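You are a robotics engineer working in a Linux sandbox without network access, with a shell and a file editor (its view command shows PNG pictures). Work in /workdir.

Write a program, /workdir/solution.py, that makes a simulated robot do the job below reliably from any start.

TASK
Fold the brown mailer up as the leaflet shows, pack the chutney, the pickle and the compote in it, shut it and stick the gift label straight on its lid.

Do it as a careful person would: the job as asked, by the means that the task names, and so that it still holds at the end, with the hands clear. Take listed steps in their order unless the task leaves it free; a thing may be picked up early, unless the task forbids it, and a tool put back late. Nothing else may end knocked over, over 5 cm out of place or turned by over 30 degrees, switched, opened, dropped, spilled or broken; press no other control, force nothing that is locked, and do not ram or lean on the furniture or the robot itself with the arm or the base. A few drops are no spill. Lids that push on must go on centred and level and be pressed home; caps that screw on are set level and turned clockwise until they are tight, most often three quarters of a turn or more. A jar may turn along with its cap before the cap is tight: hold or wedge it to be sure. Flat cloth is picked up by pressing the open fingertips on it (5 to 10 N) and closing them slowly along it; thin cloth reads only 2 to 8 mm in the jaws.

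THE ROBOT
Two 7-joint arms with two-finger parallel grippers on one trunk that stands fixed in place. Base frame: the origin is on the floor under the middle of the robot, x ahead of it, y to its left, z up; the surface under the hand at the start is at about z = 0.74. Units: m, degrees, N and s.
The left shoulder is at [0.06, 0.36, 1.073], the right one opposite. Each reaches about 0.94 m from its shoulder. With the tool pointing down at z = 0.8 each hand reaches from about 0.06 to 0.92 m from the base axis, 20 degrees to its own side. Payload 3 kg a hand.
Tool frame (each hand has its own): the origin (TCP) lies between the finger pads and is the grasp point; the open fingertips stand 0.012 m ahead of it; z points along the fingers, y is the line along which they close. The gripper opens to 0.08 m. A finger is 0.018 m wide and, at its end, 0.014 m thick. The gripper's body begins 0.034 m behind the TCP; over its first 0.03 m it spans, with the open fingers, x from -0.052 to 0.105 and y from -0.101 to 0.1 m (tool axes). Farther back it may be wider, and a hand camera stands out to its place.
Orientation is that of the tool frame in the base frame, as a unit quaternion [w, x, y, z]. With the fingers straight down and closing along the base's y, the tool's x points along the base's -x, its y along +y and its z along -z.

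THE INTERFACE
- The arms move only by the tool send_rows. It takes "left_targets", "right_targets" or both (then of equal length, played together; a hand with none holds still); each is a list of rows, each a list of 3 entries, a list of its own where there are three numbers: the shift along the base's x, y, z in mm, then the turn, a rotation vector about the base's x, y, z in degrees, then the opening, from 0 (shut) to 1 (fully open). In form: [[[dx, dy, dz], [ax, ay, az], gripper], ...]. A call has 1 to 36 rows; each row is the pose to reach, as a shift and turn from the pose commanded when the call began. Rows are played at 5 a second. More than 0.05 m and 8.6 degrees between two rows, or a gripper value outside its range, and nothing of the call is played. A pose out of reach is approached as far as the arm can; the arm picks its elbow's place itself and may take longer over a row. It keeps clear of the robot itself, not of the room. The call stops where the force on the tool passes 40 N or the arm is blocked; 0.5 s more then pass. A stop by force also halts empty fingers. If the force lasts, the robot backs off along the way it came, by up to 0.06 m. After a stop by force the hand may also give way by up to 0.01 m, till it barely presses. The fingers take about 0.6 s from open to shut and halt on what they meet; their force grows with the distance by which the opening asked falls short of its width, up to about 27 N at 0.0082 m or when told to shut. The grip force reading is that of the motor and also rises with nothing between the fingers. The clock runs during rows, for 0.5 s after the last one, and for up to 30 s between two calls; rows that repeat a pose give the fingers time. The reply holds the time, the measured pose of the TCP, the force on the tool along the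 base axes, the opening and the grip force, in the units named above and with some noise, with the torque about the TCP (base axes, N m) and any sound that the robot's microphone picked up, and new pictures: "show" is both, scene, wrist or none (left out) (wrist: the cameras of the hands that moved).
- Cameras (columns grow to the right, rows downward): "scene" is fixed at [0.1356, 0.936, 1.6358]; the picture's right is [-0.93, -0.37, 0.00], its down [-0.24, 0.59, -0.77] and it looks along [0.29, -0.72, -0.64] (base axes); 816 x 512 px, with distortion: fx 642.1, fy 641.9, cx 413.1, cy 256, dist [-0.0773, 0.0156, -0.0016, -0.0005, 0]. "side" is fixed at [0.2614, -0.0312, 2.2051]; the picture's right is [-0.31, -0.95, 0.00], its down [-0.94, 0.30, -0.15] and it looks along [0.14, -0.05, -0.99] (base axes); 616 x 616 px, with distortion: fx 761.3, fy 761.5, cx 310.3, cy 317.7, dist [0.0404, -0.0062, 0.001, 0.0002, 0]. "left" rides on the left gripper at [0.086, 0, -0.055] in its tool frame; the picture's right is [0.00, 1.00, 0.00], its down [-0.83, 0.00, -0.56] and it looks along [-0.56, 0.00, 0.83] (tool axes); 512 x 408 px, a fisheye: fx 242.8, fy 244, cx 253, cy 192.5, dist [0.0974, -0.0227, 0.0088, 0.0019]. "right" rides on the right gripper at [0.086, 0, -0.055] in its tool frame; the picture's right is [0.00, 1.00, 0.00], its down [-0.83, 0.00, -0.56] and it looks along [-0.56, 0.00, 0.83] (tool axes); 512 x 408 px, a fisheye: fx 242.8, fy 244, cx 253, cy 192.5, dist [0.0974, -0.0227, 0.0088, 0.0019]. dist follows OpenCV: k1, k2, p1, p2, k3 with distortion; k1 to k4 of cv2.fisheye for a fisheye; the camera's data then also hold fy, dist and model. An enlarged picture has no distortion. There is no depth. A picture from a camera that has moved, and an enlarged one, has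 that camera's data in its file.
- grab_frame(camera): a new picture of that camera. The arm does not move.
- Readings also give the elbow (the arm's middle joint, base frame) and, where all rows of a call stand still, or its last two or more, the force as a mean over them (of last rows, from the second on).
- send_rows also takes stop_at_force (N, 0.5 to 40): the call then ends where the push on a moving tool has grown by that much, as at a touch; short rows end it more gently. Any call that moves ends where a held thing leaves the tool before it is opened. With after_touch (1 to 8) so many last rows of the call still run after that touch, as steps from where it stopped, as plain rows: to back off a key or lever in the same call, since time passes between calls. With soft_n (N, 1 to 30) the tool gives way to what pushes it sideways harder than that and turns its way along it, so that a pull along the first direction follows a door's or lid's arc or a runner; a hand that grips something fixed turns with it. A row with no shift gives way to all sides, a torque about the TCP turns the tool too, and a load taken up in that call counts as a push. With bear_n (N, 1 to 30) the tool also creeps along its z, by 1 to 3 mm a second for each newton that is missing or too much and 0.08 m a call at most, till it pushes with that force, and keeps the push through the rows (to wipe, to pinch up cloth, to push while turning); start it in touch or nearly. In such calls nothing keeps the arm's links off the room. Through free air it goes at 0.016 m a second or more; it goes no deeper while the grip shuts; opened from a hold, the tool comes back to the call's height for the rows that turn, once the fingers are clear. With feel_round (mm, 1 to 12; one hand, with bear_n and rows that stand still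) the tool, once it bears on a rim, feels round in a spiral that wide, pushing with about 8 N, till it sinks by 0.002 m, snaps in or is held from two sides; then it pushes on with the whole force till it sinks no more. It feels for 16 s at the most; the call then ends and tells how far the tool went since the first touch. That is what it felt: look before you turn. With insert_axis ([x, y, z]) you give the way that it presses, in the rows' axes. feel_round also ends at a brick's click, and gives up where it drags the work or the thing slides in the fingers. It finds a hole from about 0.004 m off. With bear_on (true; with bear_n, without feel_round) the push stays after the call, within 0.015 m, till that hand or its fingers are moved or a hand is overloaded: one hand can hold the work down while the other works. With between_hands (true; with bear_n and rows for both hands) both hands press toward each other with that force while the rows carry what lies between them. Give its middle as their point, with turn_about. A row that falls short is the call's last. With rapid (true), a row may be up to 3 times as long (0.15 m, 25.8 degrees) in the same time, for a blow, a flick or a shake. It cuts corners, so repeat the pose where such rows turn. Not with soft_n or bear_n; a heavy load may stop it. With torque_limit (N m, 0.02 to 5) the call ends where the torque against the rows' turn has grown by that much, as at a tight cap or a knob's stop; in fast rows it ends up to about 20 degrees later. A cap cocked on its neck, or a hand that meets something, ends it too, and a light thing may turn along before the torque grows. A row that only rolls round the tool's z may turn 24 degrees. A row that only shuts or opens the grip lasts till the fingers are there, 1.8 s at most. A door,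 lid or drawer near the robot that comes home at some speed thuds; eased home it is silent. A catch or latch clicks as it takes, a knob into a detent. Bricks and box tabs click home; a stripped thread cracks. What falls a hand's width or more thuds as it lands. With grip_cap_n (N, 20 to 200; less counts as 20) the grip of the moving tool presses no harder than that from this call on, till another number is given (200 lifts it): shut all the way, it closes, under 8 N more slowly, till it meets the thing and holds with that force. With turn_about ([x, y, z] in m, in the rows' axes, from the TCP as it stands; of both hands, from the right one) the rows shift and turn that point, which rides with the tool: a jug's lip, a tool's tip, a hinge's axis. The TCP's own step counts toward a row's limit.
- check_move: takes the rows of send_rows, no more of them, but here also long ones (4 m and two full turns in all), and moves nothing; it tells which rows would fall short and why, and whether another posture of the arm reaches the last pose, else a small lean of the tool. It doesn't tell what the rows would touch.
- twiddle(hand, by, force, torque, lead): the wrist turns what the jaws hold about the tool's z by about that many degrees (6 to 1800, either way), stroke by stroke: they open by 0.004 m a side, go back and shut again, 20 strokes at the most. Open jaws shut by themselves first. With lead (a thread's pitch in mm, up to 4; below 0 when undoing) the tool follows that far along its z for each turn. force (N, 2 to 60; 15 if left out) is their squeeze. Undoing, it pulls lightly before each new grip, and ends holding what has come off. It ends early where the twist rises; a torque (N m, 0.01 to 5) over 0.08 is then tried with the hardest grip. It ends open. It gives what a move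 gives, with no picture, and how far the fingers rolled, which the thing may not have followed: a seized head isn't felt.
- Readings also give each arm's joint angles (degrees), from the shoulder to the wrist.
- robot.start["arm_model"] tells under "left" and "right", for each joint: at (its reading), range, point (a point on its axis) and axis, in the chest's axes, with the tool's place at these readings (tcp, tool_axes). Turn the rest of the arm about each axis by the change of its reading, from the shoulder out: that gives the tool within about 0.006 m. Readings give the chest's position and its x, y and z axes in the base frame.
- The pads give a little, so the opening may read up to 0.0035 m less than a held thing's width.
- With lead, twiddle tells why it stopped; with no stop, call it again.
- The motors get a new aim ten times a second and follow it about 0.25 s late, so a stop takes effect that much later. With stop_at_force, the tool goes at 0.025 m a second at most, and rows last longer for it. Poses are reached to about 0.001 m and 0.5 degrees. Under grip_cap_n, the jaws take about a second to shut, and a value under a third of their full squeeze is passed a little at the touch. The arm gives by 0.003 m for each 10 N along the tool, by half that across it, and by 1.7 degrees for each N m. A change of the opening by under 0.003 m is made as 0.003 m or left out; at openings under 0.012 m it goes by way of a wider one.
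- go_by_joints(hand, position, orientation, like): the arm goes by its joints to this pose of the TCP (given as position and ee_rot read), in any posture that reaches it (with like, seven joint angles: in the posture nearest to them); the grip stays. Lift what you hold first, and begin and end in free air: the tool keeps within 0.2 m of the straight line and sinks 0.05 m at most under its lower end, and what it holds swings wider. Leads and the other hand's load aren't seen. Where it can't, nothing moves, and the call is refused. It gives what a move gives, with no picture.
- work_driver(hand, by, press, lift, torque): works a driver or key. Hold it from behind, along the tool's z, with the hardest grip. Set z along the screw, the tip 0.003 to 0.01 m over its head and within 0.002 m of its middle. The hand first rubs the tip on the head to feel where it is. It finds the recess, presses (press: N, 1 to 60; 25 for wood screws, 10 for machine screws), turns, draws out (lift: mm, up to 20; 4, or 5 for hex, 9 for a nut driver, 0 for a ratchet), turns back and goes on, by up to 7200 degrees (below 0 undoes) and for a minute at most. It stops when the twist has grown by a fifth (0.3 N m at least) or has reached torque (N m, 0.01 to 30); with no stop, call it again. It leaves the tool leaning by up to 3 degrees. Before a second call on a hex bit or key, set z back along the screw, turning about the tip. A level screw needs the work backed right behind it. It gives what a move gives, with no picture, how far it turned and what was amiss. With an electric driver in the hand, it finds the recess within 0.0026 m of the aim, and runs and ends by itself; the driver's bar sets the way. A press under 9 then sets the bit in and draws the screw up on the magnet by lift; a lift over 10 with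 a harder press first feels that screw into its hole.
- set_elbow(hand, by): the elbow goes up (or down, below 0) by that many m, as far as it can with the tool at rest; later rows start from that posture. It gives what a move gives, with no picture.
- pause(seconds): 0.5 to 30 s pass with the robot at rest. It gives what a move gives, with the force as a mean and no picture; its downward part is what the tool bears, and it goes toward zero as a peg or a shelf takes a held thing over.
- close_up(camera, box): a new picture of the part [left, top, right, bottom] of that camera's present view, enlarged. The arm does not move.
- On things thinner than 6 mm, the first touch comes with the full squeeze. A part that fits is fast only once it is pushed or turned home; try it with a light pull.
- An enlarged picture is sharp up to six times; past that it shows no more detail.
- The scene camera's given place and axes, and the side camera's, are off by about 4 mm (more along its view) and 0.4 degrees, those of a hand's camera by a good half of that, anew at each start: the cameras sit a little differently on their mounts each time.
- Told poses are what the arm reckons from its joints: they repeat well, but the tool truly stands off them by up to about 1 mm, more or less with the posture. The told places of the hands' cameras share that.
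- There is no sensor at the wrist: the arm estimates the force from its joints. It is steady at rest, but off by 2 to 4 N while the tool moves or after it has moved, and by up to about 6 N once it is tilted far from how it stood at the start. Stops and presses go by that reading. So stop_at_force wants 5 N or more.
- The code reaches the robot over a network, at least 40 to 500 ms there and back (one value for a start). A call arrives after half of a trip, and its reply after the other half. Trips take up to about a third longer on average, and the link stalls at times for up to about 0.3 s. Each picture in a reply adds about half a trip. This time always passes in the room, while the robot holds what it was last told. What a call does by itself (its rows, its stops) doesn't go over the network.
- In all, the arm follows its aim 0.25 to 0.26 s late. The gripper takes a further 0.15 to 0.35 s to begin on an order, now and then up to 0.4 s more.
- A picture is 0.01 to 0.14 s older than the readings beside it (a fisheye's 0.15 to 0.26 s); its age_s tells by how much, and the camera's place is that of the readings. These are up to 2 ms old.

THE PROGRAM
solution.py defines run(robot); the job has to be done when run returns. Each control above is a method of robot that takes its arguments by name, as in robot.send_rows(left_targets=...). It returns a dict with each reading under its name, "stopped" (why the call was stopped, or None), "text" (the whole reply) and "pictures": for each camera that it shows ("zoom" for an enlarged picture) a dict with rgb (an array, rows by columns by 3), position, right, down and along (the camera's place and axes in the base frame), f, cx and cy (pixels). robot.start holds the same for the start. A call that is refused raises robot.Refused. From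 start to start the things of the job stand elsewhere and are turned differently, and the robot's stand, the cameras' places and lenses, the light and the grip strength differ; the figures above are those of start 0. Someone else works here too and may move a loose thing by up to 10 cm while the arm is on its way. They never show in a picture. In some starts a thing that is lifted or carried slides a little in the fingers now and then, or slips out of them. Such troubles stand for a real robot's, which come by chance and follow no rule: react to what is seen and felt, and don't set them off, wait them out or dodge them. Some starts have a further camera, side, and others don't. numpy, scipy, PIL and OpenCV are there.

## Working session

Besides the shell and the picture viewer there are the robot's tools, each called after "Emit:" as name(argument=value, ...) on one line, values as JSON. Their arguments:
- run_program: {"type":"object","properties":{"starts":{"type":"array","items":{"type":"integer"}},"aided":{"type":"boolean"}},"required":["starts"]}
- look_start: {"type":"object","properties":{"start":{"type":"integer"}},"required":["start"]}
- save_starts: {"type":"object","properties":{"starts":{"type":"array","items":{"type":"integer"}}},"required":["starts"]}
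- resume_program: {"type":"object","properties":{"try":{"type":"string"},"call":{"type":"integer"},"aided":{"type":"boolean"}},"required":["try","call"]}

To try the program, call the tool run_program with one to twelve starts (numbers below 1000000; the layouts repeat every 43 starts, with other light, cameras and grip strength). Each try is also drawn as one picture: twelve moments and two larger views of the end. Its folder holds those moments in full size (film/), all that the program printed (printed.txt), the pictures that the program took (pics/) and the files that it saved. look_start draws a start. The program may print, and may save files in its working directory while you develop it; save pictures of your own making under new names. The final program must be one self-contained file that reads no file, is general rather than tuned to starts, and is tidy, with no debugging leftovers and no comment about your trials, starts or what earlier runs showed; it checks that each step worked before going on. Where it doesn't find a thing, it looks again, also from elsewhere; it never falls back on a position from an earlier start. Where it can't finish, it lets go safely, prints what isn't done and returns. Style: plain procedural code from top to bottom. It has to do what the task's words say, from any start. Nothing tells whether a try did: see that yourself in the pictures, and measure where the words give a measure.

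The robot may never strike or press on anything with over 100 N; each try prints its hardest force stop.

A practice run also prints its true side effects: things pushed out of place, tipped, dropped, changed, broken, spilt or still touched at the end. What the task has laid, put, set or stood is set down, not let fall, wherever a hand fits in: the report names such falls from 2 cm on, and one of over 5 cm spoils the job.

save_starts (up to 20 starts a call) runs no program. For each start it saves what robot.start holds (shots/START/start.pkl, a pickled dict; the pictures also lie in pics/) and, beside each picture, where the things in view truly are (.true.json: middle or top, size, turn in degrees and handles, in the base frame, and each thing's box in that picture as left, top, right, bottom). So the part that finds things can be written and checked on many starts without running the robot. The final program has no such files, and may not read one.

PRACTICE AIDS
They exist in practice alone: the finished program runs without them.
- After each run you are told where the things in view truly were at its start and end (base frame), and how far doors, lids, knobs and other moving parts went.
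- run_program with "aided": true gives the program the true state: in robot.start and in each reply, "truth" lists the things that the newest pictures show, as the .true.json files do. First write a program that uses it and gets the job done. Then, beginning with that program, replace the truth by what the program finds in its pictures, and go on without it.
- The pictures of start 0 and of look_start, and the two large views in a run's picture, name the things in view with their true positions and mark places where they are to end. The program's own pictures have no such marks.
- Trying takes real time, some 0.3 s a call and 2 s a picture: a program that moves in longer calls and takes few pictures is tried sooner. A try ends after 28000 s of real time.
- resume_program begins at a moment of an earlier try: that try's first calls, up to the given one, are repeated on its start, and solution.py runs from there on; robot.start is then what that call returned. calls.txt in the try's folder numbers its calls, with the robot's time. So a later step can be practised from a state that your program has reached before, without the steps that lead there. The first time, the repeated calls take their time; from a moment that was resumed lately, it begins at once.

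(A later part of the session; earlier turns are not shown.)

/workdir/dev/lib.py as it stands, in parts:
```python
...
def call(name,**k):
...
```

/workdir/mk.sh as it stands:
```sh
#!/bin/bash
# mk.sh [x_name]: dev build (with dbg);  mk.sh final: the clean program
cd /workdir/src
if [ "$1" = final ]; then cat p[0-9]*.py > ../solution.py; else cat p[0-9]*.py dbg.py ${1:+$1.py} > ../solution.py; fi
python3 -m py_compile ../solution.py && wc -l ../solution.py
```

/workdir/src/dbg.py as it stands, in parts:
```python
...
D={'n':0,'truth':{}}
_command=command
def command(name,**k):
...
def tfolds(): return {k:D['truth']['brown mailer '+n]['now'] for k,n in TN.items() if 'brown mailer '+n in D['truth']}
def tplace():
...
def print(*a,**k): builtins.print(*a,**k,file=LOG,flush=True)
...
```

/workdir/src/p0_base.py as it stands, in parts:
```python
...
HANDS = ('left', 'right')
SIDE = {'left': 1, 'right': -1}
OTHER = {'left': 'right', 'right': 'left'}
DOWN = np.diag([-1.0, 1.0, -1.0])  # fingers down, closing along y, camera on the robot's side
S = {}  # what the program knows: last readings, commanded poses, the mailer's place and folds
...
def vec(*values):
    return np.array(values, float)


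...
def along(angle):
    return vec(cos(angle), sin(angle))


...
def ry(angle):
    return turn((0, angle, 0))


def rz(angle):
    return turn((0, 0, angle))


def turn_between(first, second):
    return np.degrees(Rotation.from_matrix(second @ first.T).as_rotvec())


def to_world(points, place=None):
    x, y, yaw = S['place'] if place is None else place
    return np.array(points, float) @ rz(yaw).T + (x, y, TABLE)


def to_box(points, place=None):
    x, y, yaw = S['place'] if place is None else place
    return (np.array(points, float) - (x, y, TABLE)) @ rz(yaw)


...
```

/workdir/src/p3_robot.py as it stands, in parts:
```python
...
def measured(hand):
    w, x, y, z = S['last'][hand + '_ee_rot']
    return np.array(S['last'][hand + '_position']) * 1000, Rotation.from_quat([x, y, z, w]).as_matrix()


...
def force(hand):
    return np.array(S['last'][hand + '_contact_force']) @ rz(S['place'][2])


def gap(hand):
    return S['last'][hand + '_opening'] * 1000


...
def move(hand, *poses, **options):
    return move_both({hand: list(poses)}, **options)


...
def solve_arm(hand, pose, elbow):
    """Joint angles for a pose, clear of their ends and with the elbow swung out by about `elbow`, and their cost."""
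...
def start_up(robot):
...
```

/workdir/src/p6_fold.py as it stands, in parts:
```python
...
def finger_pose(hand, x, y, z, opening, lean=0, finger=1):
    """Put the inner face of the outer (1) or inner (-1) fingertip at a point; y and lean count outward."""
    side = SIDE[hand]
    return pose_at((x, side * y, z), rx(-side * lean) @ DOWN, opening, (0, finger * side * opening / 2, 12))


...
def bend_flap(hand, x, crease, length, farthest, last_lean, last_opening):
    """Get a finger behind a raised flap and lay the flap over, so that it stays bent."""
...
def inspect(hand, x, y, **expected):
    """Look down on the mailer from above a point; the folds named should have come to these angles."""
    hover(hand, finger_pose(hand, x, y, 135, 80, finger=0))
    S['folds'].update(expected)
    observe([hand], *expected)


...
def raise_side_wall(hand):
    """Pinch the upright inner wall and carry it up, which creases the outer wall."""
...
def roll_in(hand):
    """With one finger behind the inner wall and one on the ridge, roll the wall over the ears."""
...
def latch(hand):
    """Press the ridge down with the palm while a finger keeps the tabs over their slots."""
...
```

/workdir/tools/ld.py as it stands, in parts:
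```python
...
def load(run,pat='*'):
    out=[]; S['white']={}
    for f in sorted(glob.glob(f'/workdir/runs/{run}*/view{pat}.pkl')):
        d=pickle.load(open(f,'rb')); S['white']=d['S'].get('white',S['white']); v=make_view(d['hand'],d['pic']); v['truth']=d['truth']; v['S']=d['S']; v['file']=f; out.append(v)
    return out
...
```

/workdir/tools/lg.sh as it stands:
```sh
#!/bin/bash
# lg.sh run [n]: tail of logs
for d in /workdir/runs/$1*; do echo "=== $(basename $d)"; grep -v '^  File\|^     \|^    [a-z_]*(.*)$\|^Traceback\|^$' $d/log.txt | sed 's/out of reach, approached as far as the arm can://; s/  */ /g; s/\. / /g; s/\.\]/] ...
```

```bash
cd /workdir; tools/lg.sh 072_start41 400 170 | sed -n '/STAGE 2/,$p' | head -60; tools/lg.sh 072_start31 400 220 | sed -n '/STAGE 8/,$p' | head -20
```

```text
== STAGE 2 crease_blank after call 94
[99 140s] hold_flat right | [-0.2 -1.2 -0.3] | F [-1 1 -1] [-6 -0 28] sw [0, 6]
[101 142s] observe ['left'] 269 1.00 | [-0.3 -0 -0.3] | F [-0 1 -1] [-6 -1 29] sw [0, 6]
[105 150s] lift_flap left | [-1.2 0.1 -0.3] lbe=0/28 | F [-1 -0 -0] [-6 -2 29] sw [6, 6]
[108 153s] observe ['left'] left back ear 253 1.03 | [0.4 0.2 -0.5] lbe=28 | F [-0 -0 -0] [-6 -1 29] sw [3, 6]
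 STOP 111 stopped in row 19 (left hand): the force on the tool passed its limit at 40 N (the readings are from
 mv 111 l[93.5 41.4 14.4] g29.4 F[0 0 -0] lbe=172
[111 161s] bend_flap left | [0.2 0.3 -0.5] lbe=28/172 | F [0 0 -0] [1 -1 4] sw [6, 6]
[114 164s] observe ['left'] left back ear 247 1.01 | [0.3 -0.2 -0.3] | F [-1 1 -0] [0 1 3] sw [0, 6]
[120 178s] lift_flap left | [0.7 0.5 -0.6] lfe=0/28 | F [-1 1 -1] [-5 -1 25] sw [2, 6]
[123 181s] observe ['left'] left front ear 307 1.00 | [-0.5 -0.6 -0.4] lfe=28 | F [-1 1 -1] [-5 -1 26] sw [-1, 6]
[127 192s] bend_flap left | [-0.4 -0.6 -0.4] lfe=28/92 | F [-0 -0 -1] [-5 -1 26] sw [1, 6]
[130 195s] observe ['left'] left front ear 323 1.01 | [-0.6 -0.4 -0.4] lfe=73/92 | F [-2 0 -0] [-5 -1 25] sw [-1, 6]
 STOP 132 stopped in row 4 (left hand): the force on the tool passed its limit at 40 N (the readings are from 
 mv 132 l[-91.7 139.4 50.1] g80.1 F[-0 0 2] 
 STOP 133 stopped in row 3 (left hand): the force on the tool passed its limit at 48 N (the readings are from 
 mv 133 l[-90.4 124.6 44.9] g80.1 F[1 0 -2] lfe=95
[133 200s] bend_flap left | [4.4 -26.2 4.5] lfe=73/95 | F [1 0 -2] [-4 5 26] sw [3, 6]
[136 203s] observe ['left'] left front ear 294 0.98 | [-0.6 -0.3 -0.5] lfe=36/92 | F [-1 2 -1] [-0 0 3] sw [-1, 6]
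 STOP 141 stopped in row 4 (left hand): the force on the tool passed its limit at 40 N (the readings are from 
 mv 141 l[-92.9 139.2 49.8] g80.1 F[1 -1 2] 
 STOP 142 stopped in row 3 (left hand): the force on the tool passed its limit at 49 N (the readings are from 
 mv 142 l[-90.1 124.9 44.4] g80.1 F[2 0 -2] lfe=97
[142 211s] bend_flap left | [1.7 -28.9 4.2] lfe=36/97 | F [2 0 -2] [-3 -1 9] sw [2, 5]
[145 214s] observe ['left'] left front ear 313 0.99 | [0 -0.3 -0.5] lfe=45/92 | F [-0 0 -2] [1 -0 2] sw [-1, 5]
 STOP 150 stopped in row 4 (left hand): the force on the tool passed its limit at 40 N (the readings are from 
 mv 150 l[-93.9 139.4 50.6] g79.8 F[-1 0 1] 
 STOP 151 stopped in row 3 (left hand): the force on the tool passed its limit at 45 N (the readings are from 
 mv 151 l[-92 129.8 46.6] g79.8 F[-1 0 -0] lfe=93
[151 222s] bend_flap left | [0.3 -0.2 -0.3] lfe=45/93 | F [-1 0 -0] [1 1 2] sw [1, 5]
[154 226s] observe ['left'] left front ear 326 1.02 | [-0.8 -0.2 -0.4] | F [-2 -0 -1] [1 1 2] sw [-1, 5]
[160 237s] lift_flap left | [-0.7 4 -0.7] | F [-1 0 -0] [-6 -3 26] sw [3, 5]
[163 240s] observe ['left'] left inner 306 1.01 | [-0.3 -0.1 -0.4] | F [-2 1 -1] [-6 -2 25] sw [1, 5]
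[167 248s] lift_flap left | [0 4.7 -0.7] | F [0 -0 0] [-5 -2 25] sw [4, 5]
[170 251s] observe ['left'] left inner 304 1.01 | [-0.1 0.3 -0.3] | F [-1 1 -1] [-6 -2 25] sw [1, 5]
[175 260s] lift_flap left | [0 6.3 -0.6] li=-0/3 | F [-1 1 -0] [-7 -3 28] sw [5, 5]
[178 263s] observe ['left'] left inner 305 1.00 | [-0.2 0.1 -0.3] li=7/3 | F [-2 1 0] [-7 -2 28] sw [1, 5]
[182 272s] lift_flap left | [0.3 0.5 -0.4] lr=0/12 li=7/9 | F [-1 -1 -1] [-6 -2 27] sw [7, 5]
[185 274s] observe ['left'] left inner 304 1.00 | [0.1 0.5 -0.4] lr=0/12 li=23/9 | F [-1 0 -0] [-7 -2 28] sw [1, 5]
[189 286s] hold_flat left | [0.2 0.7 -0.4] lr=0/12 li=23/9 | F [-6 -3 24] [-0 1 1] sw [15, 0]
[191 287s] observe ['right'] 253 0.99 | [-0.2 -2.1 -0.3] lr=0/12 li=23/9 | F [-6 -3 24] [-0 1 1] sw [15, 0]
[195 296s] lift_flap right | [-1.1 -2.5 -0.4] lr=0/12 li=23/8 rbe=0/28 | F [-6 -1 24] [-1 1 0] sw [15, 3]
[198 298s] observe ['right'] right back ear 245 0.97 | [0.3 -1.6 -0.2] lr=0/12 li=23/8 rbe=28 | F [-5 -2 24] [1 1 0] sw [15, 0]
[202 310s] bend_flap right | [0.3 -1.6 -0.2] lr=0/12 li=23/8 rbe=28/92 | F [-5 -2 23] [1 1 2] sw [15, 7]
[205 312s] observe ['right'] right back ear 252 1.00 | [0.5 -1.3 -0.2] lr=0/12 li=23/8 | F [-4 -2 24] [-1 2 1] sw [15, 0]
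[209 322s] lift_flap right | [0.5 -2.6 0.1] lr=0/12 li=23/8 rfe=0/29 | F [-3 2 21] [0 1 2] sw [15, 4]
[212 325s] observe ['right'] right front ear 270 0.99 | [-0.5 -2.2 -0.3] lr=0/12 li=23/8 rfe=18/29 | F [-3 1 22] [-1 -0 1] sw [15, 1]
[217 337s] bend_flap right | [-0.6 -2.2 -0.3] lr=0/12 li=23/8 rfe=18/92 | F [-4 2 26] [1 3 1] sw [15, 25]
 SHORT 218 right hand row 4 (row 4: joint 5, 6 at its end; short by 0.02 m and 6.0 degrees)
 mv 218 r[-70.5 -129.8 135.5] g80.1 F[1 1 1] lr=12 li=8
 SHORT 219 right hand row 1 (row 1: joint 5, 6 at its end; short by 0.019 m and 6.0 degrees)
 mv 219 r[-69.2 -132.5 136.8] g80.1 F[0 1 2] lr=12 li=8
[222 347s] observe ['right'] right front ear 270 1.01 | [-1.3 -3.1 -0.2] lr=0/12 li=22/8 rfe=36/92 | F [-4 1 26] [0 2 -0] sw [15, 18]
 STOP 224 stopped in row 4 (right hand): the force on the tool passed its limit at 56 N (the readings are from
 mv 224 r[-95 -130.5 43.9] g80.1 F[-0 2 2] lr=12 li=8
[226 358s] bend_flap right | [-1.9 -4.6 -0.2] lr=0/12 li=22/8 rfe=36/96 | F [-1 -0 4] [0 1 1] sw [15, 13]
[229 362s] observe ['right'] right front ear 269 1.00 | [-0.8 -2.8 -0.1] lr=0/12 li=22/8 rfe=18/96 | F [-0 -0 2] [1 1 2] sw [15, 12]
 STOP 234 stopped in row 4 (right hand): the force on the tool passed its limit at 40 N (the readings are from
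 mv 234 r[-92 -132.9 42.1] g80.1 F[-1 4 7] F=-2 lr=12 li=8 rfe=104
[236 377s] bend_flap right | [-1.3 -3.6 -0.3] lr=0/12 li=22/8 rfe=18/99 | F [-1 -1 2] [1 1 2] sw [15, 12]
== STAGE 8 stick_label after call 420
[424 776s] spot_label | [-0.5 0.4 -0.5] lw=90/93 | F [1 -1 0] [1 -2 -2] sw [-8, 20] gift[-53 -456 75] yaw-8 z[74 76]
 REFUSED 425 go_by_joints it found no way there; nothing moved
 SHORT 426 right hand row 9 (row 9: the arm would meet the robot's body; short by 0.011 m and 10.0 degrees)
 mv 426 r[-84.2 -447.5 191.8] g72.4 F[2 -2 1] lr=88 lw=93
 SHORT 427 right hand row 1 (row 1: the arm would meet the robot's body; short by 0.012 m and 7.0 degrees)
 mv 427 r[-84 -447.4 191.8] g72.4 F[3 -2 -0] lr=88 lw=93
[427 783s] peel_label 20 | [-0.5 0.4 -0.5] lw=90/93 | F [1 -1 -0] [3 -2 -0] sw [-8, 50] gift[-53 -456 75] yaw-8 z[74 76]
[430 790s] observe ['left'] 251 1.00 | [-0.7 0.8 -0.4] rr=90/79 ri=90/100 rw=90/103 | F [-1 -1 0] [2 -2 2] sw [-8, 9]
[435 803s] lay_label | [-0.6 0.8 -0.5] rr=90/79 ri=90/100 rw=90/103 | F [-1 -0 0] [-0 -1 0] sw [-8, 0] gift[-53 -456 75] yaw-8 z[74 76]
[439 812s] label_on_lid | [-0.9 0.8 -0.6] lw=90/93 rr=90/79 ri=90/100 rw=90/103 | F [-1 -0 0] [3 -0 0] sw [18, 18] gift[-54 -456 75] yaw-8 z[74 76]
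[443 818s] spot_label | [-0.8 0.8 -0.5] lw=90/93 | F [-1 -1 -0] [1 -0 -1] sw [-9, 20] gift[-53 -456 75] yaw-8 z[74 76]
 REFUSED 444 go_by_joints it found no way there; nothing moved
 SHORT 445 right hand row 9 (row 9: the arm would meet the robot's body; short by 0.011 m and 9.0 degrees)
 mv 445 r[-83.3 -447.9 191.9] g59.8 F[2 -2 -0] lr=88 lw=93
 SHORT 446 right hand row 1 (row 1: the arm would meet the robot's body; short by 0.014 m and 8.0 degrees)
 mv 446 r[-83.3 -447.9 191.8] g71.1 F[2 -2 -0] lr=88 lw=93
[446 826s] peel_label 20 | [-0.8 0.8 -0.5] lw=90/93 | F [-1 -0 0] [2 -2 -0] sw [-9, 51] gift[-53 -456 75] yaw-8 z[74 76]
[449 833s] observe ['left'] 255 1.00 | [-0.1 0.8 -0.4] rr=90/79 ri=90/100 rw=90/103 | F [-1 -0 0] [2 -4 1] sw [-9, 9]
[454 846s] lay_label | [0 0.8 -0.4] rr=90/79 ri=90/100 rw=90/103 | F [-1 -1 -1] [1 -3 -1] sw [-9, 0] gift[-53 -456 75] yaw-8 z[74 76]
```

```bash
cd /workdir; cat >> src/dbg.py <<'E'
def restore_at(robot,run_name,call):
    """dev: state for resume_program at any call of a run"""
    ds=[pickle.load(open(f,'rb')) for f in glob.glob(f'/workdir/runs/{run_name}/stage*.pkl')]
    d=max((d for d in ds if d['n']<=call),key=lambda d:d['n']); S.update(d['S'],robot=robot,last=robot.start); D['n']=call
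    vs=[f for f in sorted(glob.glob(f'/workdir/runs/{run_name}/view*.pkl')) if d['n']<int(f[-8:-5])<=call]
    if vs: S.update(pickle.load(open(vs[-1],'rb'))['S'])
    if d['n']<call:
        for h in HANDS: S[h]=(*measured(h),gap(h))
    command('pause',seconds=0.5)
def tab(hand):
    tf=tfolds(); o,r,i=(tf.get(hand+' '+n,np.nan) for n in('outer','ridge','inner'))
    return (vec(108.5,1.5)+69*along(o)+6.8*along(o+r)+69.3*along(o+r+i)).round(1),o,r,i
def wall_state(tag,hand):
    tp=tplace(); tf=tfolds(); p,R=measured(hand); g=gap(hand); s=SIDE[hand]
    tp=S['place'] if tp is None else tp
    a=to_box(p+R@vec(0,-s*g/2,12),tp); t=tab(hand)
    print(f"  {D['n']} {tag} A y{a[1]*s:.1f} z{a[2]:.1f} g{g:.1f} G{S['last'][hand+'_grasp_force']:.0f} F{force(hand).round()} tab{t[0]} o{t[1]:.1f} r{t[2]:.0f} i{t[3]:.0f} box{(tp-S['place']).round(1)} B{tf.get('back')} F{tf.get('front')} ears {tf.get(hand+' back ear')} {tf.get(hand+' front ear')} H{force(OTHER[hand]).round()}")
E
cat > src/x_latch.py <<'E'
_mb2=move_both
def move_both(paths,**k):
    r=_mb2(paths,**k)
    if D.get('wall'): wall_state('',D['wall'])
    return r
def run(robot):
    restore_at(robot,'072_start20',236)
    bend_flap('left', 0, 184.5, 66, 150, 25, 80); inspect('left', -20, 270, **{'left inner': 72})
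    raise_side_wall('left'); inspect('left', -20, 270, **{'left outer': 40, 'left inner': 55})
    D['wall']='left'; roll_in('left'); latch('left')
E
./mk.sh x_latch; sed -n 234,240p runs/072_start20/calls.txt | cut -c1-150
```

```text
1488 ../solution.py
234 354.4 s send_rows
235 355.5 s pause
236 355.5 s grab_frame
237 357.1 s send_rows
238 358.5 s send_rows
239 362.5 s send_rows
240 364.5 s send_rows
```

Emit:
resume_program(try="072_start20", call=236, aided=true)

```text
start 20: the program ran to its end; ended at 405 s after 29 calls; force stops 2, the hardest at 49 N; side effects: jam box right front ear is still touched; jam box right back ear is still touched; picture: runs/073_start20/film.png
truly, at the start (base frame, m): brown mailer middle [0.396, 0.033, 0.741], turned -91.0 degrees; chutney middle [0.334, 0.341, 0.762], turned 143.0 degrees; brown mailer inside top [0.4, 0.033, 0.743], turned -91.0 degrees; pickle middle [0.546, 0.314, 0.762], turned -163.0 degrees; compote middle [0.637, 0.379, 0.762], turned -118.0 degrees; gift label middle [0.5, -0.28, 0.815], turned -82.0 degrees; brown mailer tuck flap middle [0.692, 0.03, 0.741], turned to -0.0 degrees (shut 90.0, open 0.0); brown mailer right lid wing middle [0.596, -0.092, 0.741], turned to 0.0 degrees (shut 90.0, open 0.0); brown mailer lid middle [0.596, 0.031, 0.741], turned to 0.0 degrees (shut 90.0, open 0.0); brown mailer back wall middle [0.497, 0.032, 0.741], turned to -0.0 degrees (shut 90.0, open 0.0); brown mailer right back ear middle [0.494, -0.103, 0.741], turned to 0.0 degrees (shut 90.0, open 0.0); leaflet middle [0.883, 0.132, 0.873], turned -81.0 degrees; brown mailer left inner wall middle [0.398, 0.251, 0.741], turned to 0.0 degrees (shut 90.0, open 0.0); brown mailer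 left lid wing middle [0.599, 0.154, 0.741], turned to 0.0 degrees (shut 90.0, open 0.0); brown mailer left wall top middle [0.398, 0.214, 0.741], turned to 0.0 degrees (shut 90.0, open 0.0); label feeder middle [0.526, -0.276, 0.777], turned -82.0 degrees
truly, at the end (base frame, m): brown mailer middle [0.419, 0.202, 0.741], turned -88.0 degrees; chutney middle [0.495, 0.591, 0.762], turned 143.0 degrees; brown mailer inside top [0.423, 0.202, 0.743], turned -88.0 degrees; pickle middle [0.585, 0.621, 0.762], turned -148.0 degrees; compote middle [0.57, 0.531, 0.762], turned -118.0 degrees; gift label middle [0.5, -0.28, 0.815], turned -82.0 degrees; brown mailer left inner wall middle [0.415, 0.321, 0.813], turned to 75.3 degrees (shut 90.0, open 0.0); brown mailer right back ear middle [0.461, 0.094, 0.776], turned to 82.3 degrees (shut 90.0, open 0.0); brown mailer right front ear middle [0.385, 0.091, 0.776], turned to 80.5 degrees (shut 90.0, open 0.0); brown mailer left wall top middle [0.414, 0.353, 0.799], turned to 34.4 degrees (shut 90.0, open 0.0); brown mailer left lid wing middle [0.488, 0.327, 0.876], turned to -1.5 degrees (shut 90.0, open 0.0); brown mailer right outer wall middle [0.424, 0.059, 0.742], turned to 0.7 degrees (shut 90.0, open 0.0); brown mailer right lid wing middle [0.496, 0.081, 0.876], turned to -1.1 degrees (shut 90.0, open 0.0); brown mailer left front ear middle [0.378, 0.306, 0.776], turned to 88.6 degrees (shut 90.0, open 0.0); brown mailer left back ear middle [0.453, 0.309, 0.776], turned to 88.5 degrees (shut 90.0, open 0.0); brown mailer left outer wall middle [0.415, 0.332, 0.769], turned to 51.3 degrees (shut 90.0, open 0.0)
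truly, parts that move: brown mailer tuck flap turns from 90 (shut) to 0 (open) degrees: -0 at the start, -0 to -0 on the way, -0 at the end; brown mailer right lid wing turns from 90 (shut) to 0 (open) degrees: 0 at the start, -1.2 to 0.3 on the way, -1.1 at the end; brown mailer lid turns from 90 (shut) to 0 (open) degrees: 0 at the start, -1.5 to 0 on the way, -1.4 at the end; brown mailer back wall turns from 90 (shut) to 0 (open) degrees: -0 at the start, -0 to 92 on the way, 92 at the end; brown mailer right back ear turns from 90 (shut) to 0 (open) degrees: 0 at the start, 0 to 172 on the way, 82.3 at the end; brown mailer left inner wall turns from 90 (shut) to 0 (open) degrees: 0 at the start, 0 to 140.1 on the way, 75.3 at the end; brown mailer left lid wing turns from 90 (shut) to 0 (open) degrees: 0 at the start, -2.9 to 1.1 on the way, -1.5 at the end; brown mailer left wall top turns from 90 (shut) to 0 (open) degrees: 0 at the start, -0.3 to 69.1 on the way, 34.4 at the end
```

```bash
cd /workdir; tools/lg.sh 073 40 200
```

```text
=== 073_start20
[241 366s] bend_flap left | [-0.5 -0.2 -0.3] lfe=92/85 li=24/71 rbe=95/92 ri=25 | F [1 -1 0] [1 -3 21] sw [0, 34]
[244 368s] observe ['left'] left inner 228 1.00 | [-0.5 -0.8 -0.1] F=92/88 li=74/71 rbe=95/92 ri=25 | F [-1 -2 -1] [1 -3 21] sw [-2, 34]
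[249 378s] raise_side_wall left | [-0.5 -0.8 -0 ] lo=0/37 li=74/55 rbe=95/93 ri=25 | F [-1 -2 0] [1 -3 21] sw [0, 34]
[252 380s] observe ['left'] left outer left inner 144 0.95 | [-1 -0.7 -0.4] F=92/89 lo=37 li=54 rbe=95/93 ri=25 | F [-0 -0 -0] [1 -3 21] sw [4, 34]
 253 A y194.5 z152.1 g65.1 G0 F[2 -0 -2] tab[nan nan] onan r-0 i55 box[1 0.7 0.4] B92.0 FNone ears None None H[2 -3 21]
 254 A y117.5 z86.1 g50.1 G0 F[1 -3 -4] tab[99.1 96.2] o49.2 r4 i94 box[0.9 0.6 0.3] BNone FNone ears 89.4 89.2 H[1 -3 21]
 255 A y61.0 z75.2 g50.4 G1 F[1 1 -1] tab[40.5 71.6] o88.9 r4 i92 box[0.9 0.6 0.3] BNone FNone ears 89.6 89.5 H[2 -1 20]
 256 A y81.4 z33.7 g27.3 G4 F[-2 -4 1] tab[74.6 15.6] o90.4 r12 i140 box[0.9 0.1 0.3] BNone FNone ears 90.0 90.0 H[2 -2 21]
[256 390s] roll_in left True | [-0.9 -0.1 -0.3] lo=37/90 lr=0/12 li=54/140 rbe=95/94 ri=25 | F [-2 -4 1] [2 -2 21] sw [-4, 34]
 257 A y92.6 z33.2 g16.2 G8 F[2 -7 -2] tab[89.2 8.1] o90.4 r38 i130 box[0.6 1.4 0.4] BNone FNone ears 90.1 90.1 H[1 1 20]
 258 A y73.5 z34.1 g60.3 G1 F[1 -3 -1] tab[66.8 21 ] o88.1 r26 i119 box[0.6 1.4 0.4] BNone FNone ears 89.5 90.1 H[1 0 20]
 259 A y89.1 z30.6 g56.7 G0 F[-3 -5 18] tab[85.6 9.4] o90.4 r34 i130 box[0.5 1.6 0.2] BNone FNone ears 90.0 90.0 H[2 1 19]
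 260 A y98.7 z29.2 g33.0 G4 F[-1 -12 15] tab[100 5.1] o90.5 r54 i123 box[0.5 1.6 0.2] BNone FNone ears 90.1 90.0 H[2 1 20]
 261 A y99.6 z28.7 g30.6 G8 F[-1 -13 19] tab[102.1 4.6] o90.4 r60 i120 box[0.5 1.6 0.2] BNone FNone ears 90.0 90.0 H[2 1 20]
 262 A y99.3 z27.9 g30.0 G5 F[-5 -11 32] tab[102.1 3.6] o90.0 r69 i111 box[0.5 1.9 0.2] BNone FNone ears 89.6 89.6 H[2 1 19]
 STOP 263 stopped in row 2 (left hand): the force on the tool passed its limit at 49 N (the readings are from 
 mv 263 l[1.9 117 28.2] g39.9 F[1 -2 5] lr=64 li=104 rbe=86 rfe=84
 263 A y90.8 z28.7 g39.9 G0 F[1 -2 5] tab[88.3 5.7] o89.5 r64 i104 box[1.3 6.4 0.1] BNone FNone ears 89.6 90.0 H[1 -1 6]
 264 A y87.5 z30.2 g44.1 G0 F[-1 -3 -1] tab[83.3 8.4] o89.2 r54 i109 box[1.3 6.4 0.1] BNone FNone ears 89.5 89.5 H[-1 0 8]
 265 A y86.4 z109.5 g44.1 G0 F[2 -2 -0] tab[86.6 84.7] o51.3 r34 i75 box[1.6 8 -0.2] BNone FNone ears 88.5 88.6 H[-1 1 10]
[265 405s] latch left False | [-1.6 -8 0.2] lfe=92/89 lo=37/51 lr=0/34 li=54/75 rbe=95/82 rfe=91/80 ri=25 | F [2 -2 -0] [-1 1 10] sw [4, 34]
```

```bash
cd /workdir; cat > src/x_latch.py <<'E'
_mb2=move_both
def move_both(paths,**k):
    r=_mb2(paths,**k)
    if D.get('wall'): wall_state('',D['wall'])
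    return r
def run(robot):
    restore_at(robot,'072_start20',255); hand=D['wall']='left'
    def astride(y, z, opening):
        return finger_pose(hand, 0, y, z, opening, finger=0)
    move(hand, astride(100, 34, 22), astride(102, 34, 18), astride(104, 34, 14), speed=15, dwell=3)
    move(hand, astride(105, 34, 60), dwell=2)
    move(hand, astride(121, 33, 60), astride(121, 24, 56), speed=25)
    move(hand, *(astride(121, 23, opening) for opening in (50, 45, 40, 36, 32)))
    move(hand, astride(121, 22, 28), dwell=2)
    move(hand, astride(120, 17, 28), speed=20,dwell=1)
    for y in np.arange(119,111,-1.):
        move(hand, astride(y, 17, 28), dwell=1)
        if 'click' in S['heard']: break
E
sed -i 's/r{t\[2\]:.0f} i{t\[3\]:.0f}/r{t[2]:.1f} i{t[3]:.1f}/' src/dbg.py; ./mk.sh x_latch
```

```text
1496 ../solution.py
```

Emit:
resume_program(try="072_start20", call=255, aided=true)

```text
start 20: the program ran to its end; ended at 404 s after 10 calls; force stops 0; side effects: jam box right front ear is still touched; jam box right back ear is still touched; jam box left roll is still touched; picture: runs/074_start20/film.png
truly, at the start (base frame, m): brown mailer middle [0.396, 0.033, 0.741], turned -91.0 degrees; chutney middle [0.334, 0.341, 0.762], turned 143.0 degrees; brown mailer inside top [0.4, 0.033, 0.743], turned -91.0 degrees; pickle middle [0.546, 0.314, 0.762], turned -163.0 degrees; compote middle [0.637, 0.379, 0.762], turned -118.0 degrees; gift label middle [0.5, -0.28, 0.815], turned -82.0 degrees; brown mailer tuck flap middle [0.692, 0.03, 0.741], turned to -0.0 degrees (shut 90.0, open 0.0); brown mailer right lid wing middle [0.596, -0.092, 0.741], turned to 0.0 degrees (shut 90.0, open 0.0); brown mailer lid middle [0.596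, 0.031, 0.741], turned to 0.0 degrees (shut 90.0, open 0.0); brown mailer back wall middle [0.497, 0.032, 0.741], turned to -0.0 degrees (shut 90.0, open 0.0); brown mailer right back ear middle [0.494, -0.103, 0.741], turned to 0.0 degrees (shut 90.0, open 0.0); leaflet middle [0.883, 0.132, 0.873], turned -81.0 degrees; brown mailer left inner wall middle [0.398, 0.251, 0.741], turned to 0.0 degrees (shut 90.0, open 0.0); brown mailer left lid wing middle [0.599, 0.154, 0.741], turned to 0.0 degrees (shut 90.0, open 0.0); brown mailer left wall top middle [0.398, 0.214, 0.741], turned to 0.0 degrees (shut 90.0, open 0.0); label feeder middle [0.526, -0.276, 0.777], turned -82.0 degrees
truly, at the end (base frame, m): brown mailer middle [0.418, 0.197, 0.741], turned -88.0 degrees; chutney middle [0.495, 0.591, 0.762], turned 143.0 degrees; brown mailer inside top [0.422, 0.197, 0.743], turned -88.0 degrees; pickle middle [0.585, 0.621, 0.762], turned -148.0 degrees; compote middle [0.57, 0.531, 0.762], turned -118.0 degrees; gift label middle [0.5, -0.28, 0.815], turned -82.0 degrees; brown mailer left outer wall middle [0.413, 0.305, 0.776], turned to 89.7 degrees (shut 90.0, open 0.0); brown mailer left inner wall middle [0.414, 0.298, 0.776], turned to 90.5 degrees (shut 90.0, open 0.0); brown mailer left wall top middle [0.414, 0.302, 0.811], turned to 89.9 degrees (shut 90.0, open 0.0); brown mailer left back ear middle [0.449, 0.303, 0.774], turned to 89.6 degrees (shut 90.0, open 0.0); brown mailer left front ear middle [0.377, 0.3, 0.775], turned to 89.6 degrees (shut 90.0, open 0.0); brown mailer right back ear middle [0.458, 0.092, 0.774], turned to 87.7 degrees (shut 90.0, open 0.0); brown mailer right front ear middle [0.385, 0.088, 0.775], turned to 86.3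 degrees (shut 90.0, open 0.0); brown mailer right outer wall middle [0.424, 0.054, 0.742], turned to 0.3 degrees (shut 90.0, open 0.0); brown mailer right lid wing middle [0.489, 0.076, 0.877], turned to -1.2 degrees (shut 90.0, open 0.0); brown mailer right wall top middle [0.425, 0.016, 0.742], turned to 0.5 degrees (shut 90.0, open 0.0)
truly, parts that move: brown mailer tuck flap turns from 90 (shut) to 0 (open) degrees: -0 at the start, -0 to -0 on the way, -0 at the end; brown mailer right lid wing turns from 90 (shut) to 0 (open) degrees: 0 at the start, -1.2 to 0 on the way, -1.2 at the end; brown mailer lid turns from 90 (shut) to 0 (open) degrees: 0 at the start, -1.5 to 0 on the way, -1.4 at the end; brown mailer back wall turns from 90 (shut) to 0 (open) degrees: -0 at the start, -0 to 92 on the way, 92 at the end; brown mailer right back ear turns from 90 (shut) to 0 (open) degrees: 0 at the start, 0 to 93.3 on the way, 87.7 at the end; brown mailer left inner wall turns from 90 (shut) to 0 (open) degrees: 0 at the start, 0 to 140.5 on the way, 90.5 at the end; brown mailer left lid wing turns from 90 (shut) to 0 (open) degrees: 0 at the start, -2.9 to 0 on the way, -2.9 at the end; brown mailer left wall top turns from 90 (shut) to 0 (open) degrees: 0 at the start, -0.3 to 89.9 on the way, 89.9 at the end
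```

```bash
cd /workdir; tools/lg.sh 074 40 120
```

```text
=== 074_start20
 257 A y91.5 z33.5 g16.8 G11 F[3 -8 -2] tab[87.9 8.6] o90.5 r34.9 i131.2 box[-0.5 2.5 0 ] BNone FNone ears 90.2 90.2 H[1
 258 A y72.7 z33.7 g60.3 G0 F[2 -3 -1] tab[66.4 21.2] o88.3 r24.5 i120.4 box[-0.5 2.5 0 ] BNone FNone ears 89.5 90.1 H[1
 259 A y89.3 z30.3 g55.2 G1 F[-3 -4 19] tab[85.6 9.4] o90.4 r33.6 i130.4 box[-0.5 2.5 0 ] BNone FNone ears 90.0 90.0 H[2
 260 A y98.3 z29.2 g32.4 G2 F[-1 -13 19] tab[99.3 5.2] o90.4 r54.1 i122.9 box[-0.5 3 0 ] BNone FNone ears 90.1 90.0 H[1 
 261 A y99.6 z28.8 g29.4 G2 F[-1 -14 22] tab[101.7 4.7] o90.4 r58.7 i120.5 box[-0.5 3 0 ] BNone FNone ears 90.0 90.0 H[2
 262 A y99.5 z27.6 g28.8 G1 F[-1 -9 34] tab[101.5 3.6] o89.9 r69.9 i109.6 box[-0.5 3 0 ] BNone FNone ears 89.6 89.6 H[2 
 263 A y99.3 z27.6 g28.8 G1 F[-4 -7 35] tab[101.4 3.5] o89.9 r70.8 i108.6 box[-0.5 3 0 ] BNone FNone ears 89.6 89.6 H[2 
 264 A y99.3 z27.6 g28.8 G2 F[-1 -4 31] tab[101.2 3.4] o89.9 r71.0 i108.3 box[-0.5 3 0 ] BNone FNone ears 89.6 89.6 H[2 
 SOUND 265 heard: click, click
 265 A y99.1 z25.8 g28.2 G0 F[-1 -2 26] tab[102.2 1.2] o89.7 r89.9 i90.5 box[-0.5 3 0 ] BNone FNone ears 89.6 89.6 H[2 1
```

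```bash
cd /workdir
cat > src/x_label.py <<'E'
def run(robot):
    start_up(robot); command('pause',seconds=0.5)
    move('left',(vec(450,350,1050),DOWN,80)); move('right',(vec(470,-380,1080),DOWN,80)); command('grab_frame',camera='right')
    l=D['truth']['gift label']; place=vec(l['centre'][0]*1000,l['centre'][1]*1000,(l['yaw']+180)%180-90); print(place)
    def at(x,z,p,sw):
        R=rz(place[2]) @ ry(p - 90) @ rz(-90) @ DOWN @ ry(sw)
        return to_world((x-43,0,75+z), place) - R @ vec(0, 0, 12), R, 34
    for p in (50,62):
        for sw in (0,-20,20,35):
            path=[at(-15,90,p+15,sw),at(-28,2,p,sw),at(0,2,p,sw),at(5,35,p,sw),at(30,100,p+8,sw),at(50,140,p+8,sw)]
            cs=[solve_arm('right',path[i],10) for i in (0,1)]
            x,y,z,w=Rotation.from_matrix(path[0][1]).as_quat()
            try: _command('go_by_joints',hand='right',position=(path[0][0]/1000).tolist(),orientation=[w,x,y,z],like=cs[1][0].tolist())
            except robot.Refused as e: print(p,sw,'refused',[round(c[1],1) for c in cs],cs[1][0].round()); continue
            S['right']=path[0]
            r=robot.check_move(right_targets=[[(q[0]-path[0][0]).tolist(),turn_between(path[0][1],q[1]).tolist(),.5] for q in path[1:]])
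            print(p,sw,[round(c[1],1) for c in cs],cs[1][0].round(),np.round(S['last']['right_joint angles']),r['text'].replace('\n',' ')[:150])
    print(r.keys(),r)
E
./mk.sh x_label
```

```text
1496 ../solution.py
```

Emit:
run_program(starts=[31,2,20], aided=true)

```text
start 31: the program ran to its end; ended at 57 s after 20 calls; force stops 0; side effects: none; picture: runs/075_start31/film.png
truly, at the start (base frame, m): brown mailer middle [0.465, -0.1, 0.741], turned -100.0 degrees; chutney middle [0.654, 0.191, 0.762], turned -130.0 degrees; brown mailer inside top [0.469, -0.1, 0.743], turned -100.0 degrees; pickle middle [0.375, 0.314, 0.762], turned -132.0 degrees; compote middle [0.609, 0.32, 0.762], turned -71.0 degrees; gift label middle [0.422, -0.424, 0.815], turned -98.0 degrees; brown mailer lid middle [0.662, -0.133, 0.741], turned to -0.0 degrees (shut 90.0, open 0.0); brown mailer back wall middle [0.564, -0.117, 0.741], turned to -0.0 degrees (shut 90.0, open 0.0); brown mailer right lid wing middle [0.643, -0.255, 0.741], turned to 0.0 degrees (shut 90.0, open 0.0); brown mailer right back ear middle [0.541, -0.249, 0.741], turned to 0.0 degrees (shut 90.0, open 0.0); brown mailer tuck flap middle [0.757, -0.149, 0.741], turned to -0.0 degrees (shut 90.0, open 0.0); brown mailer left inner wall middle [0.501, 0.115, 0.741], turned to 0.0 degrees (shut 90.0, open 0.0); brown mailer left lid wing middle [0.684, -0.012, 0.741], turned to 0.0 degrees (shut 90.0, open 0.0); brown mailer right outer wall middle [0.441, -0.241, 0.741], turned to 0.0 degrees (shut 90.0, open 0.0); brown mailer left wall top middle [0.495, 0.079, 0.741], turned to 0.0 degrees (shut 90.0, open 0.0); brown mailer left back ear middle [0.585, 0.017, 0.741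], turned to 0.0 degrees (shut 90.0, open 0.0)
truly, at the end (base frame, m): brown mailer middle [0.465, -0.1, 0.741], turned -100.0 degrees; chutney middle [0.654, 0.191, 0.762], turned -130.0 degrees; brown mailer inside top [0.469, -0.1, 0.743], turned -100.0 degrees; pickle middle [0.375, 0.314, 0.762], turned -132.0 degrees; compote middle [0.609, 0.32, 0.762], turned -71.0 degrees; gift label middle [0.422, -0.424, 0.815], turned -98.0 degrees; label feeder middle [0.447, -0.428, 0.777], turned -98.0 degrees; brown mailer right inner wall middle [0.429, -0.315, 0.741], turned to 0.0 degrees (shut 90.0, open 0.0); brown mailer right wall top middle [0.435, -0.278, 0.741], turned to 0.0 degrees (shut 90.0, open 0.0); brown mailer right outer wall middle [0.441, -0.241, 0.741], turned to 0.0 degrees (shut 90.0, open 0.0); brown mailer right front ear middle [0.344, -0.216, 0.741], turned to -0.0 degrees (shut 90.0, open 0.0); brown mailer right back ear middle [0.541, -0.249, 0.741], turned to 0.0 degrees (shut 90.0, open 0.0); brown mailer right lid wing middle [0.643, -0.255, 0.741], turned to 0.0 degrees (shut 90.0, open 0.0); brown mailer front wall middle [0.365, -0.083, 0.741], turned to 0.0 degrees (shut 90.0, open 0.0); brown mailer left inner wall middle [0.501, 0.115, 0.741], turned to 0.0 degrees (shut 90.0, open 0.0); brown mailer back wall middle [0.564, -0.117, 0.741], turned to -0.0 degrees (shut 90.0, open 0.0)
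truly, parts that move: brown mailer lid turns from 90 (shut) to 0 (open) degrees: -0 at the start, -0 to -0 on the way, -0 at the end; brown mailer back wall turns from 90 (shut) to 0 (open) degrees: -0 at the start, -0 to -0 on the way, -0 at the end; brown mailer right lid wing turns from 90 (shut) to 0 (open) degrees: 0 at the start, 0 to 0 on the way, 0 at the end; brown mailer right back ear turns from 90 (shut) to 0 (open) degrees: 0 at the start, 0 to 0 on the way, 0 at the end; brown mailer tuck flap turns from 90 (shut) to 0 (open) degrees: -0 at the start, -0 to -0 on the way, -0 at the end; brown mailer left inner wall turns from 90 (shut) to 0 (open) degrees: 0 at the start, 0 to 0 on the way, 0 at the end; brown mailer left lid wing turns from 90 (shut) to 0 (open) degrees: 0 at the start, 0 to 0 on the way, 0 at the end; brown mailer right outer wall turns from 90 (shut) to 0 (open) degrees: 0 at the start, 0 to 0 on the way, 0 at the end

start 2: the program ran to its end; ended at 49 s after 20 calls; force stops 0; side effects: none; picture: runs/075_start2/film.png
truly, at the start (base frame, m): brown mailer middle [0.429, 0.069, 0.741], turned -71.0 degrees; chutney middle [0.397, 0.364, 0.762], turned 167.0 degrees; brown mailer inside top [0.433, 0.07, 0.743], turned -71.0 degrees; pickle middle [0.693, 0.316, 0.762], turned -119.0 degrees; compote middle [0.548, 0.376, 0.762], turned -82.0 degrees; gift label middle [0.435, -0.367, 0.815], turned -70.0 degrees; brown mailer right outer wall middle [0.477, -0.066, 0.741], turned to 0.0 degrees (shut 90.0, open 0.0); brown mailer right wall top middle [0.49, -0.102, 0.741], turned to 0.0 degrees (shut 90.0, open 0.0); brown mailer right inner wall middle [0.502, -0.137, 0.741], turned to 0.0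 degrees (shut 90.0, open 0.0); brown mailer right back ear middle [0.568, -0.025, 0.741], turned to 0.0 degrees (shut 90.0, open 0.0); brown mailer right front ear middle [0.38, -0.092, 0.741], turned to -0.0 degrees (shut 90.0, open 0.0); brown mailer left back ear middle [0.478, 0.229, 0.741], turned to 0.0 degrees (shut 90.0, open 0.0); brown mailer left inner wall middle [0.357, 0.275, 0.741], turned to 0.0 degrees (shut 90.0, open 0.0); brown mailer left wall top middle [0.369, 0.239, 0.741], turned to 0.0 degrees (shut 90.0, open 0.0); brown mailer left outer wall middle [0.382, 0.204, 0.741], turned to 0.0 degrees (shut 90.0, open 0.0); brown mailer back wall middle [0.525, 0.103, 0.741], turned to -0.0 degrees (shut 90.0, open 0.0)
truly, at the end (base frame, m): brown mailer middle [0.429, 0.069, 0.741], turned -71.0 degrees; chutney middle [0.397, 0.364, 0.762], turned 167.0 degrees; brown mailer inside top [0.433, 0.07, 0.743], turned -71.0 degrees; pickle middle [0.693, 0.316, 0.762], turned -119.0 degrees; compote middle [0.548, 0.376, 0.762], turned -82.0 degrees; gift label middle [0.435, -0.367, 0.815], turned -70.0 degrees; label feeder middle [0.46, -0.359, 0.777], turned -70.0 degrees; brown mailer left inner wall middle [0.357, 0.275, 0.741], turned to 0.0 degrees (shut 90.0, open 0.0); brown mailer left back ear middle [0.478, 0.229, 0.741], turned to 0.0 degrees (shut 90.0, open 0.0); brown mailer right inner wall middle [0.502, -0.137, 0.741], turned to 0.0 degrees (shut 90.0, open 0.0); brown mailer left wall top middle [0.369, 0.239, 0.741], turned to 0.0 degrees (shut 90.0, open 0.0); brown mailer right front ear middle [0.38, -0.092, 0.741], turned to -0.0 degrees (shut 90.0, open 0.0); brown mailer left outer wall middle [0.382, 0.204, 0.741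], turned to 0.0 degrees (shut 90.0, open 0.0); brown mailer left lid wing middle [0.578, 0.252, 0.741], turned to 0.0 degrees (shut 90.0, open 0.0); brown mailer right wall top middle [0.49, -0.102, 0.741], turned to 0.0 degrees (shut 90.0, open 0.0); brown mailer right outer wall middle [0.477, -0.066, 0.741], turned to 0.0 degrees (shut 90.0, open 0.0)
truly, parts that move: brown mailer right outer wall turns from 90 (shut) to 0 (open) degrees: 0 at the start, 0 to 0 on the way, 0 at the end; brown mailer right wall top turns from 90 (shut) to 0 (open) degrees: 0 at the start, 0 to 0 on the way, 0 at the end; brown mailer right inner wall turns from 90 (shut) to 0 (open) degrees: 0 at the start, 0 to 0 on the way, 0 at the end; brown mailer right back ear turns from 90 (shut) to 0 (open) degrees: 0 at the start, 0 to 0 on the way, 0 at the end; brown mailer right front ear turns from 90 (shut) to 0 (open) degrees: -0 at the start, -0 to -0 on the way, -0 at the end; brown mailer left back ear turns from 90 (shut) to 0 (open) degrees: 0 at the start, 0 to 0 on the way, 0 at the end; brown mailer left inner wall turns from 90 (shut) to 0 (open) degrees: 0 at the start, 0 to 0 on the way, 0 at the end; brown mailer left wall top turns from 90 (shut) to 0 (open) degrees: 0 at the start, 0 to 0 on the way, 0 at the end

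start 20: the program ran to its end; ended at 42 s after 20 calls; force stops 0; side effects: none; picture: runs/075_start20/film.png
truly, at the start (base frame, m): brown mailer middle [0.396, 0.033, 0.741], turned -91.0 degrees; chutney middle [0.334, 0.341, 0.762], turned 143.0 degrees; brown mailer inside top [0.4, 0.033, 0.743], turned -91.0 degrees; pickle middle [0.546, 0.314, 0.762], turned -163.0 degrees; compote middle [0.637, 0.379, 0.762], turned -118.0 degrees; gift label middle [0.5, -0.28, 0.815], turned -82.0 degrees; brown mailer tuck flap middle [0.692, 0.03, 0.741], turned to -0.0 degrees (shut 90.0, open 0.0); brown mailer right lid wing middle [0.596, -0.092, 0.741], turned to 0.0 degrees (shut 90.0, open 0.0); brown mailer lid middle [0.596, 0.031, 0.741], turned to 0.0 degrees (shut 90.0, open 0.0); brown mailer back wall middle [0.497, 0.032, 0.741], turned to -0.0 degrees (shut 90.0, open 0.0); brown mailer right back ear middle [0.494, -0.103, 0.741], turned to 0.0 degrees (shut 90.0, open 0.0); leaflet middle [0.883, 0.132, 0.873], turned -81.0 degrees; brown mailer left inner wall middle [0.398, 0.251, 0.741], turned to 0.0 degrees (shut 90.0, open 0.0); brown mailer left lid wing middle [0.599, 0.154, 0.741], turned to 0.0 degrees (shut 90.0, open 0.0); brown mailer left wall top middle [0.398, 0.214, 0.741], turned to 0.0 degrees (shut 90.0, open 0.0); label feeder middle [0.526, -0.276, 0.777], turned -82.0 degrees
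truly, at the end (base frame, m): brown mailer middle [0.396, 0.033, 0.741], turned -91.0 degrees; chutney middle [0.334, 0.341, 0.762], turned 143.0 degrees; brown mailer inside top [0.4, 0.033, 0.743], turned -91.0 degrees; pickle middle [0.546, 0.314, 0.762], turned -163.0 degrees; compote middle [0.637, 0.379, 0.762], turned -118.0 degrees; gift label middle [0.5, -0.28, 0.815], turned -82.0 degrees; label feeder middle [0.526, -0.276, 0.777], turned -82.0 degrees; brown mailer right inner wall middle [0.393, -0.185, 0.741], turned to 0.0 degrees (shut 90.0, open 0.0); brown mailer right wall top middle [0.393, -0.148, 0.741], turned to 0.0 degrees (shut 90.0, open 0.0); brown mailer right outer wall middle [0.394, -0.11, 0.741], turned to 0.0 degrees (shut 90.0, open 0.0); brown mailer right back ear middle [0.494, -0.103, 0.741], turned to 0.0 degrees (shut 90.0, open 0.0); brown mailer right front ear middle [0.294, -0.1, 0.741], turned to -0.0 degrees (shut 90.0, open 0.0); brown mailer right lid wing middle [0.596, -0.092, 0.741], turned to 0.0 degrees (shut 90.0, open 0.0); brown mailer left inner wall middle [0.398, 0.251, 0.741], turned to 0.0 degrees (shut 90.0, open 0.0); brown mailer left wall top middle [0.398, 0.214, 0.741], turned to 0.0 degrees (shut 90.0, open 0.0); brown mailer left outer wall middle [0.398, 0.176, 0.741], turned to 0.0 degrees (shut 90.0, open 0.0)
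truly, parts that move: brown mailer tuck flap turns from 90 (shut) to 0 (open) degrees: -0 at the start, -0 to -0 on the way, -0 at the end; brown mailer right lid wing turns from 90 (shut) to 0 (open) degrees: 0 at the start, 0 to 0 on the way, 0 at the end; brown mailer lid turns from 90 (shut) to 0 (open) degrees: 0 at the start, 0 to 0 on the way, 0 at the end; brown mailer back wall turns from 90 (shut) to 0 (open) degrees: -0 at the start, -0 to -0 on the way, -0 at the end; brown mailer right back ear turns from 90 (shut) to 0 (open) degrees: 0 at the start, 0 to 0 on the way, 0 at the end; brown mailer left inner wall turns from 90 (shut) to 0 (open) degrees: 0 at the start, 0 to 0 on the way, 0 at the end; brown mailer left lid wing turns from 90 (shut) to 0 (open) degrees: 0 at the start, 0 to 0 on the way, 0 at the end; brown mailer left wall top turns from 90 (shut) to 0 (open) degrees: 0 at the start, 0 to 0 on the way, 0 at the end
```

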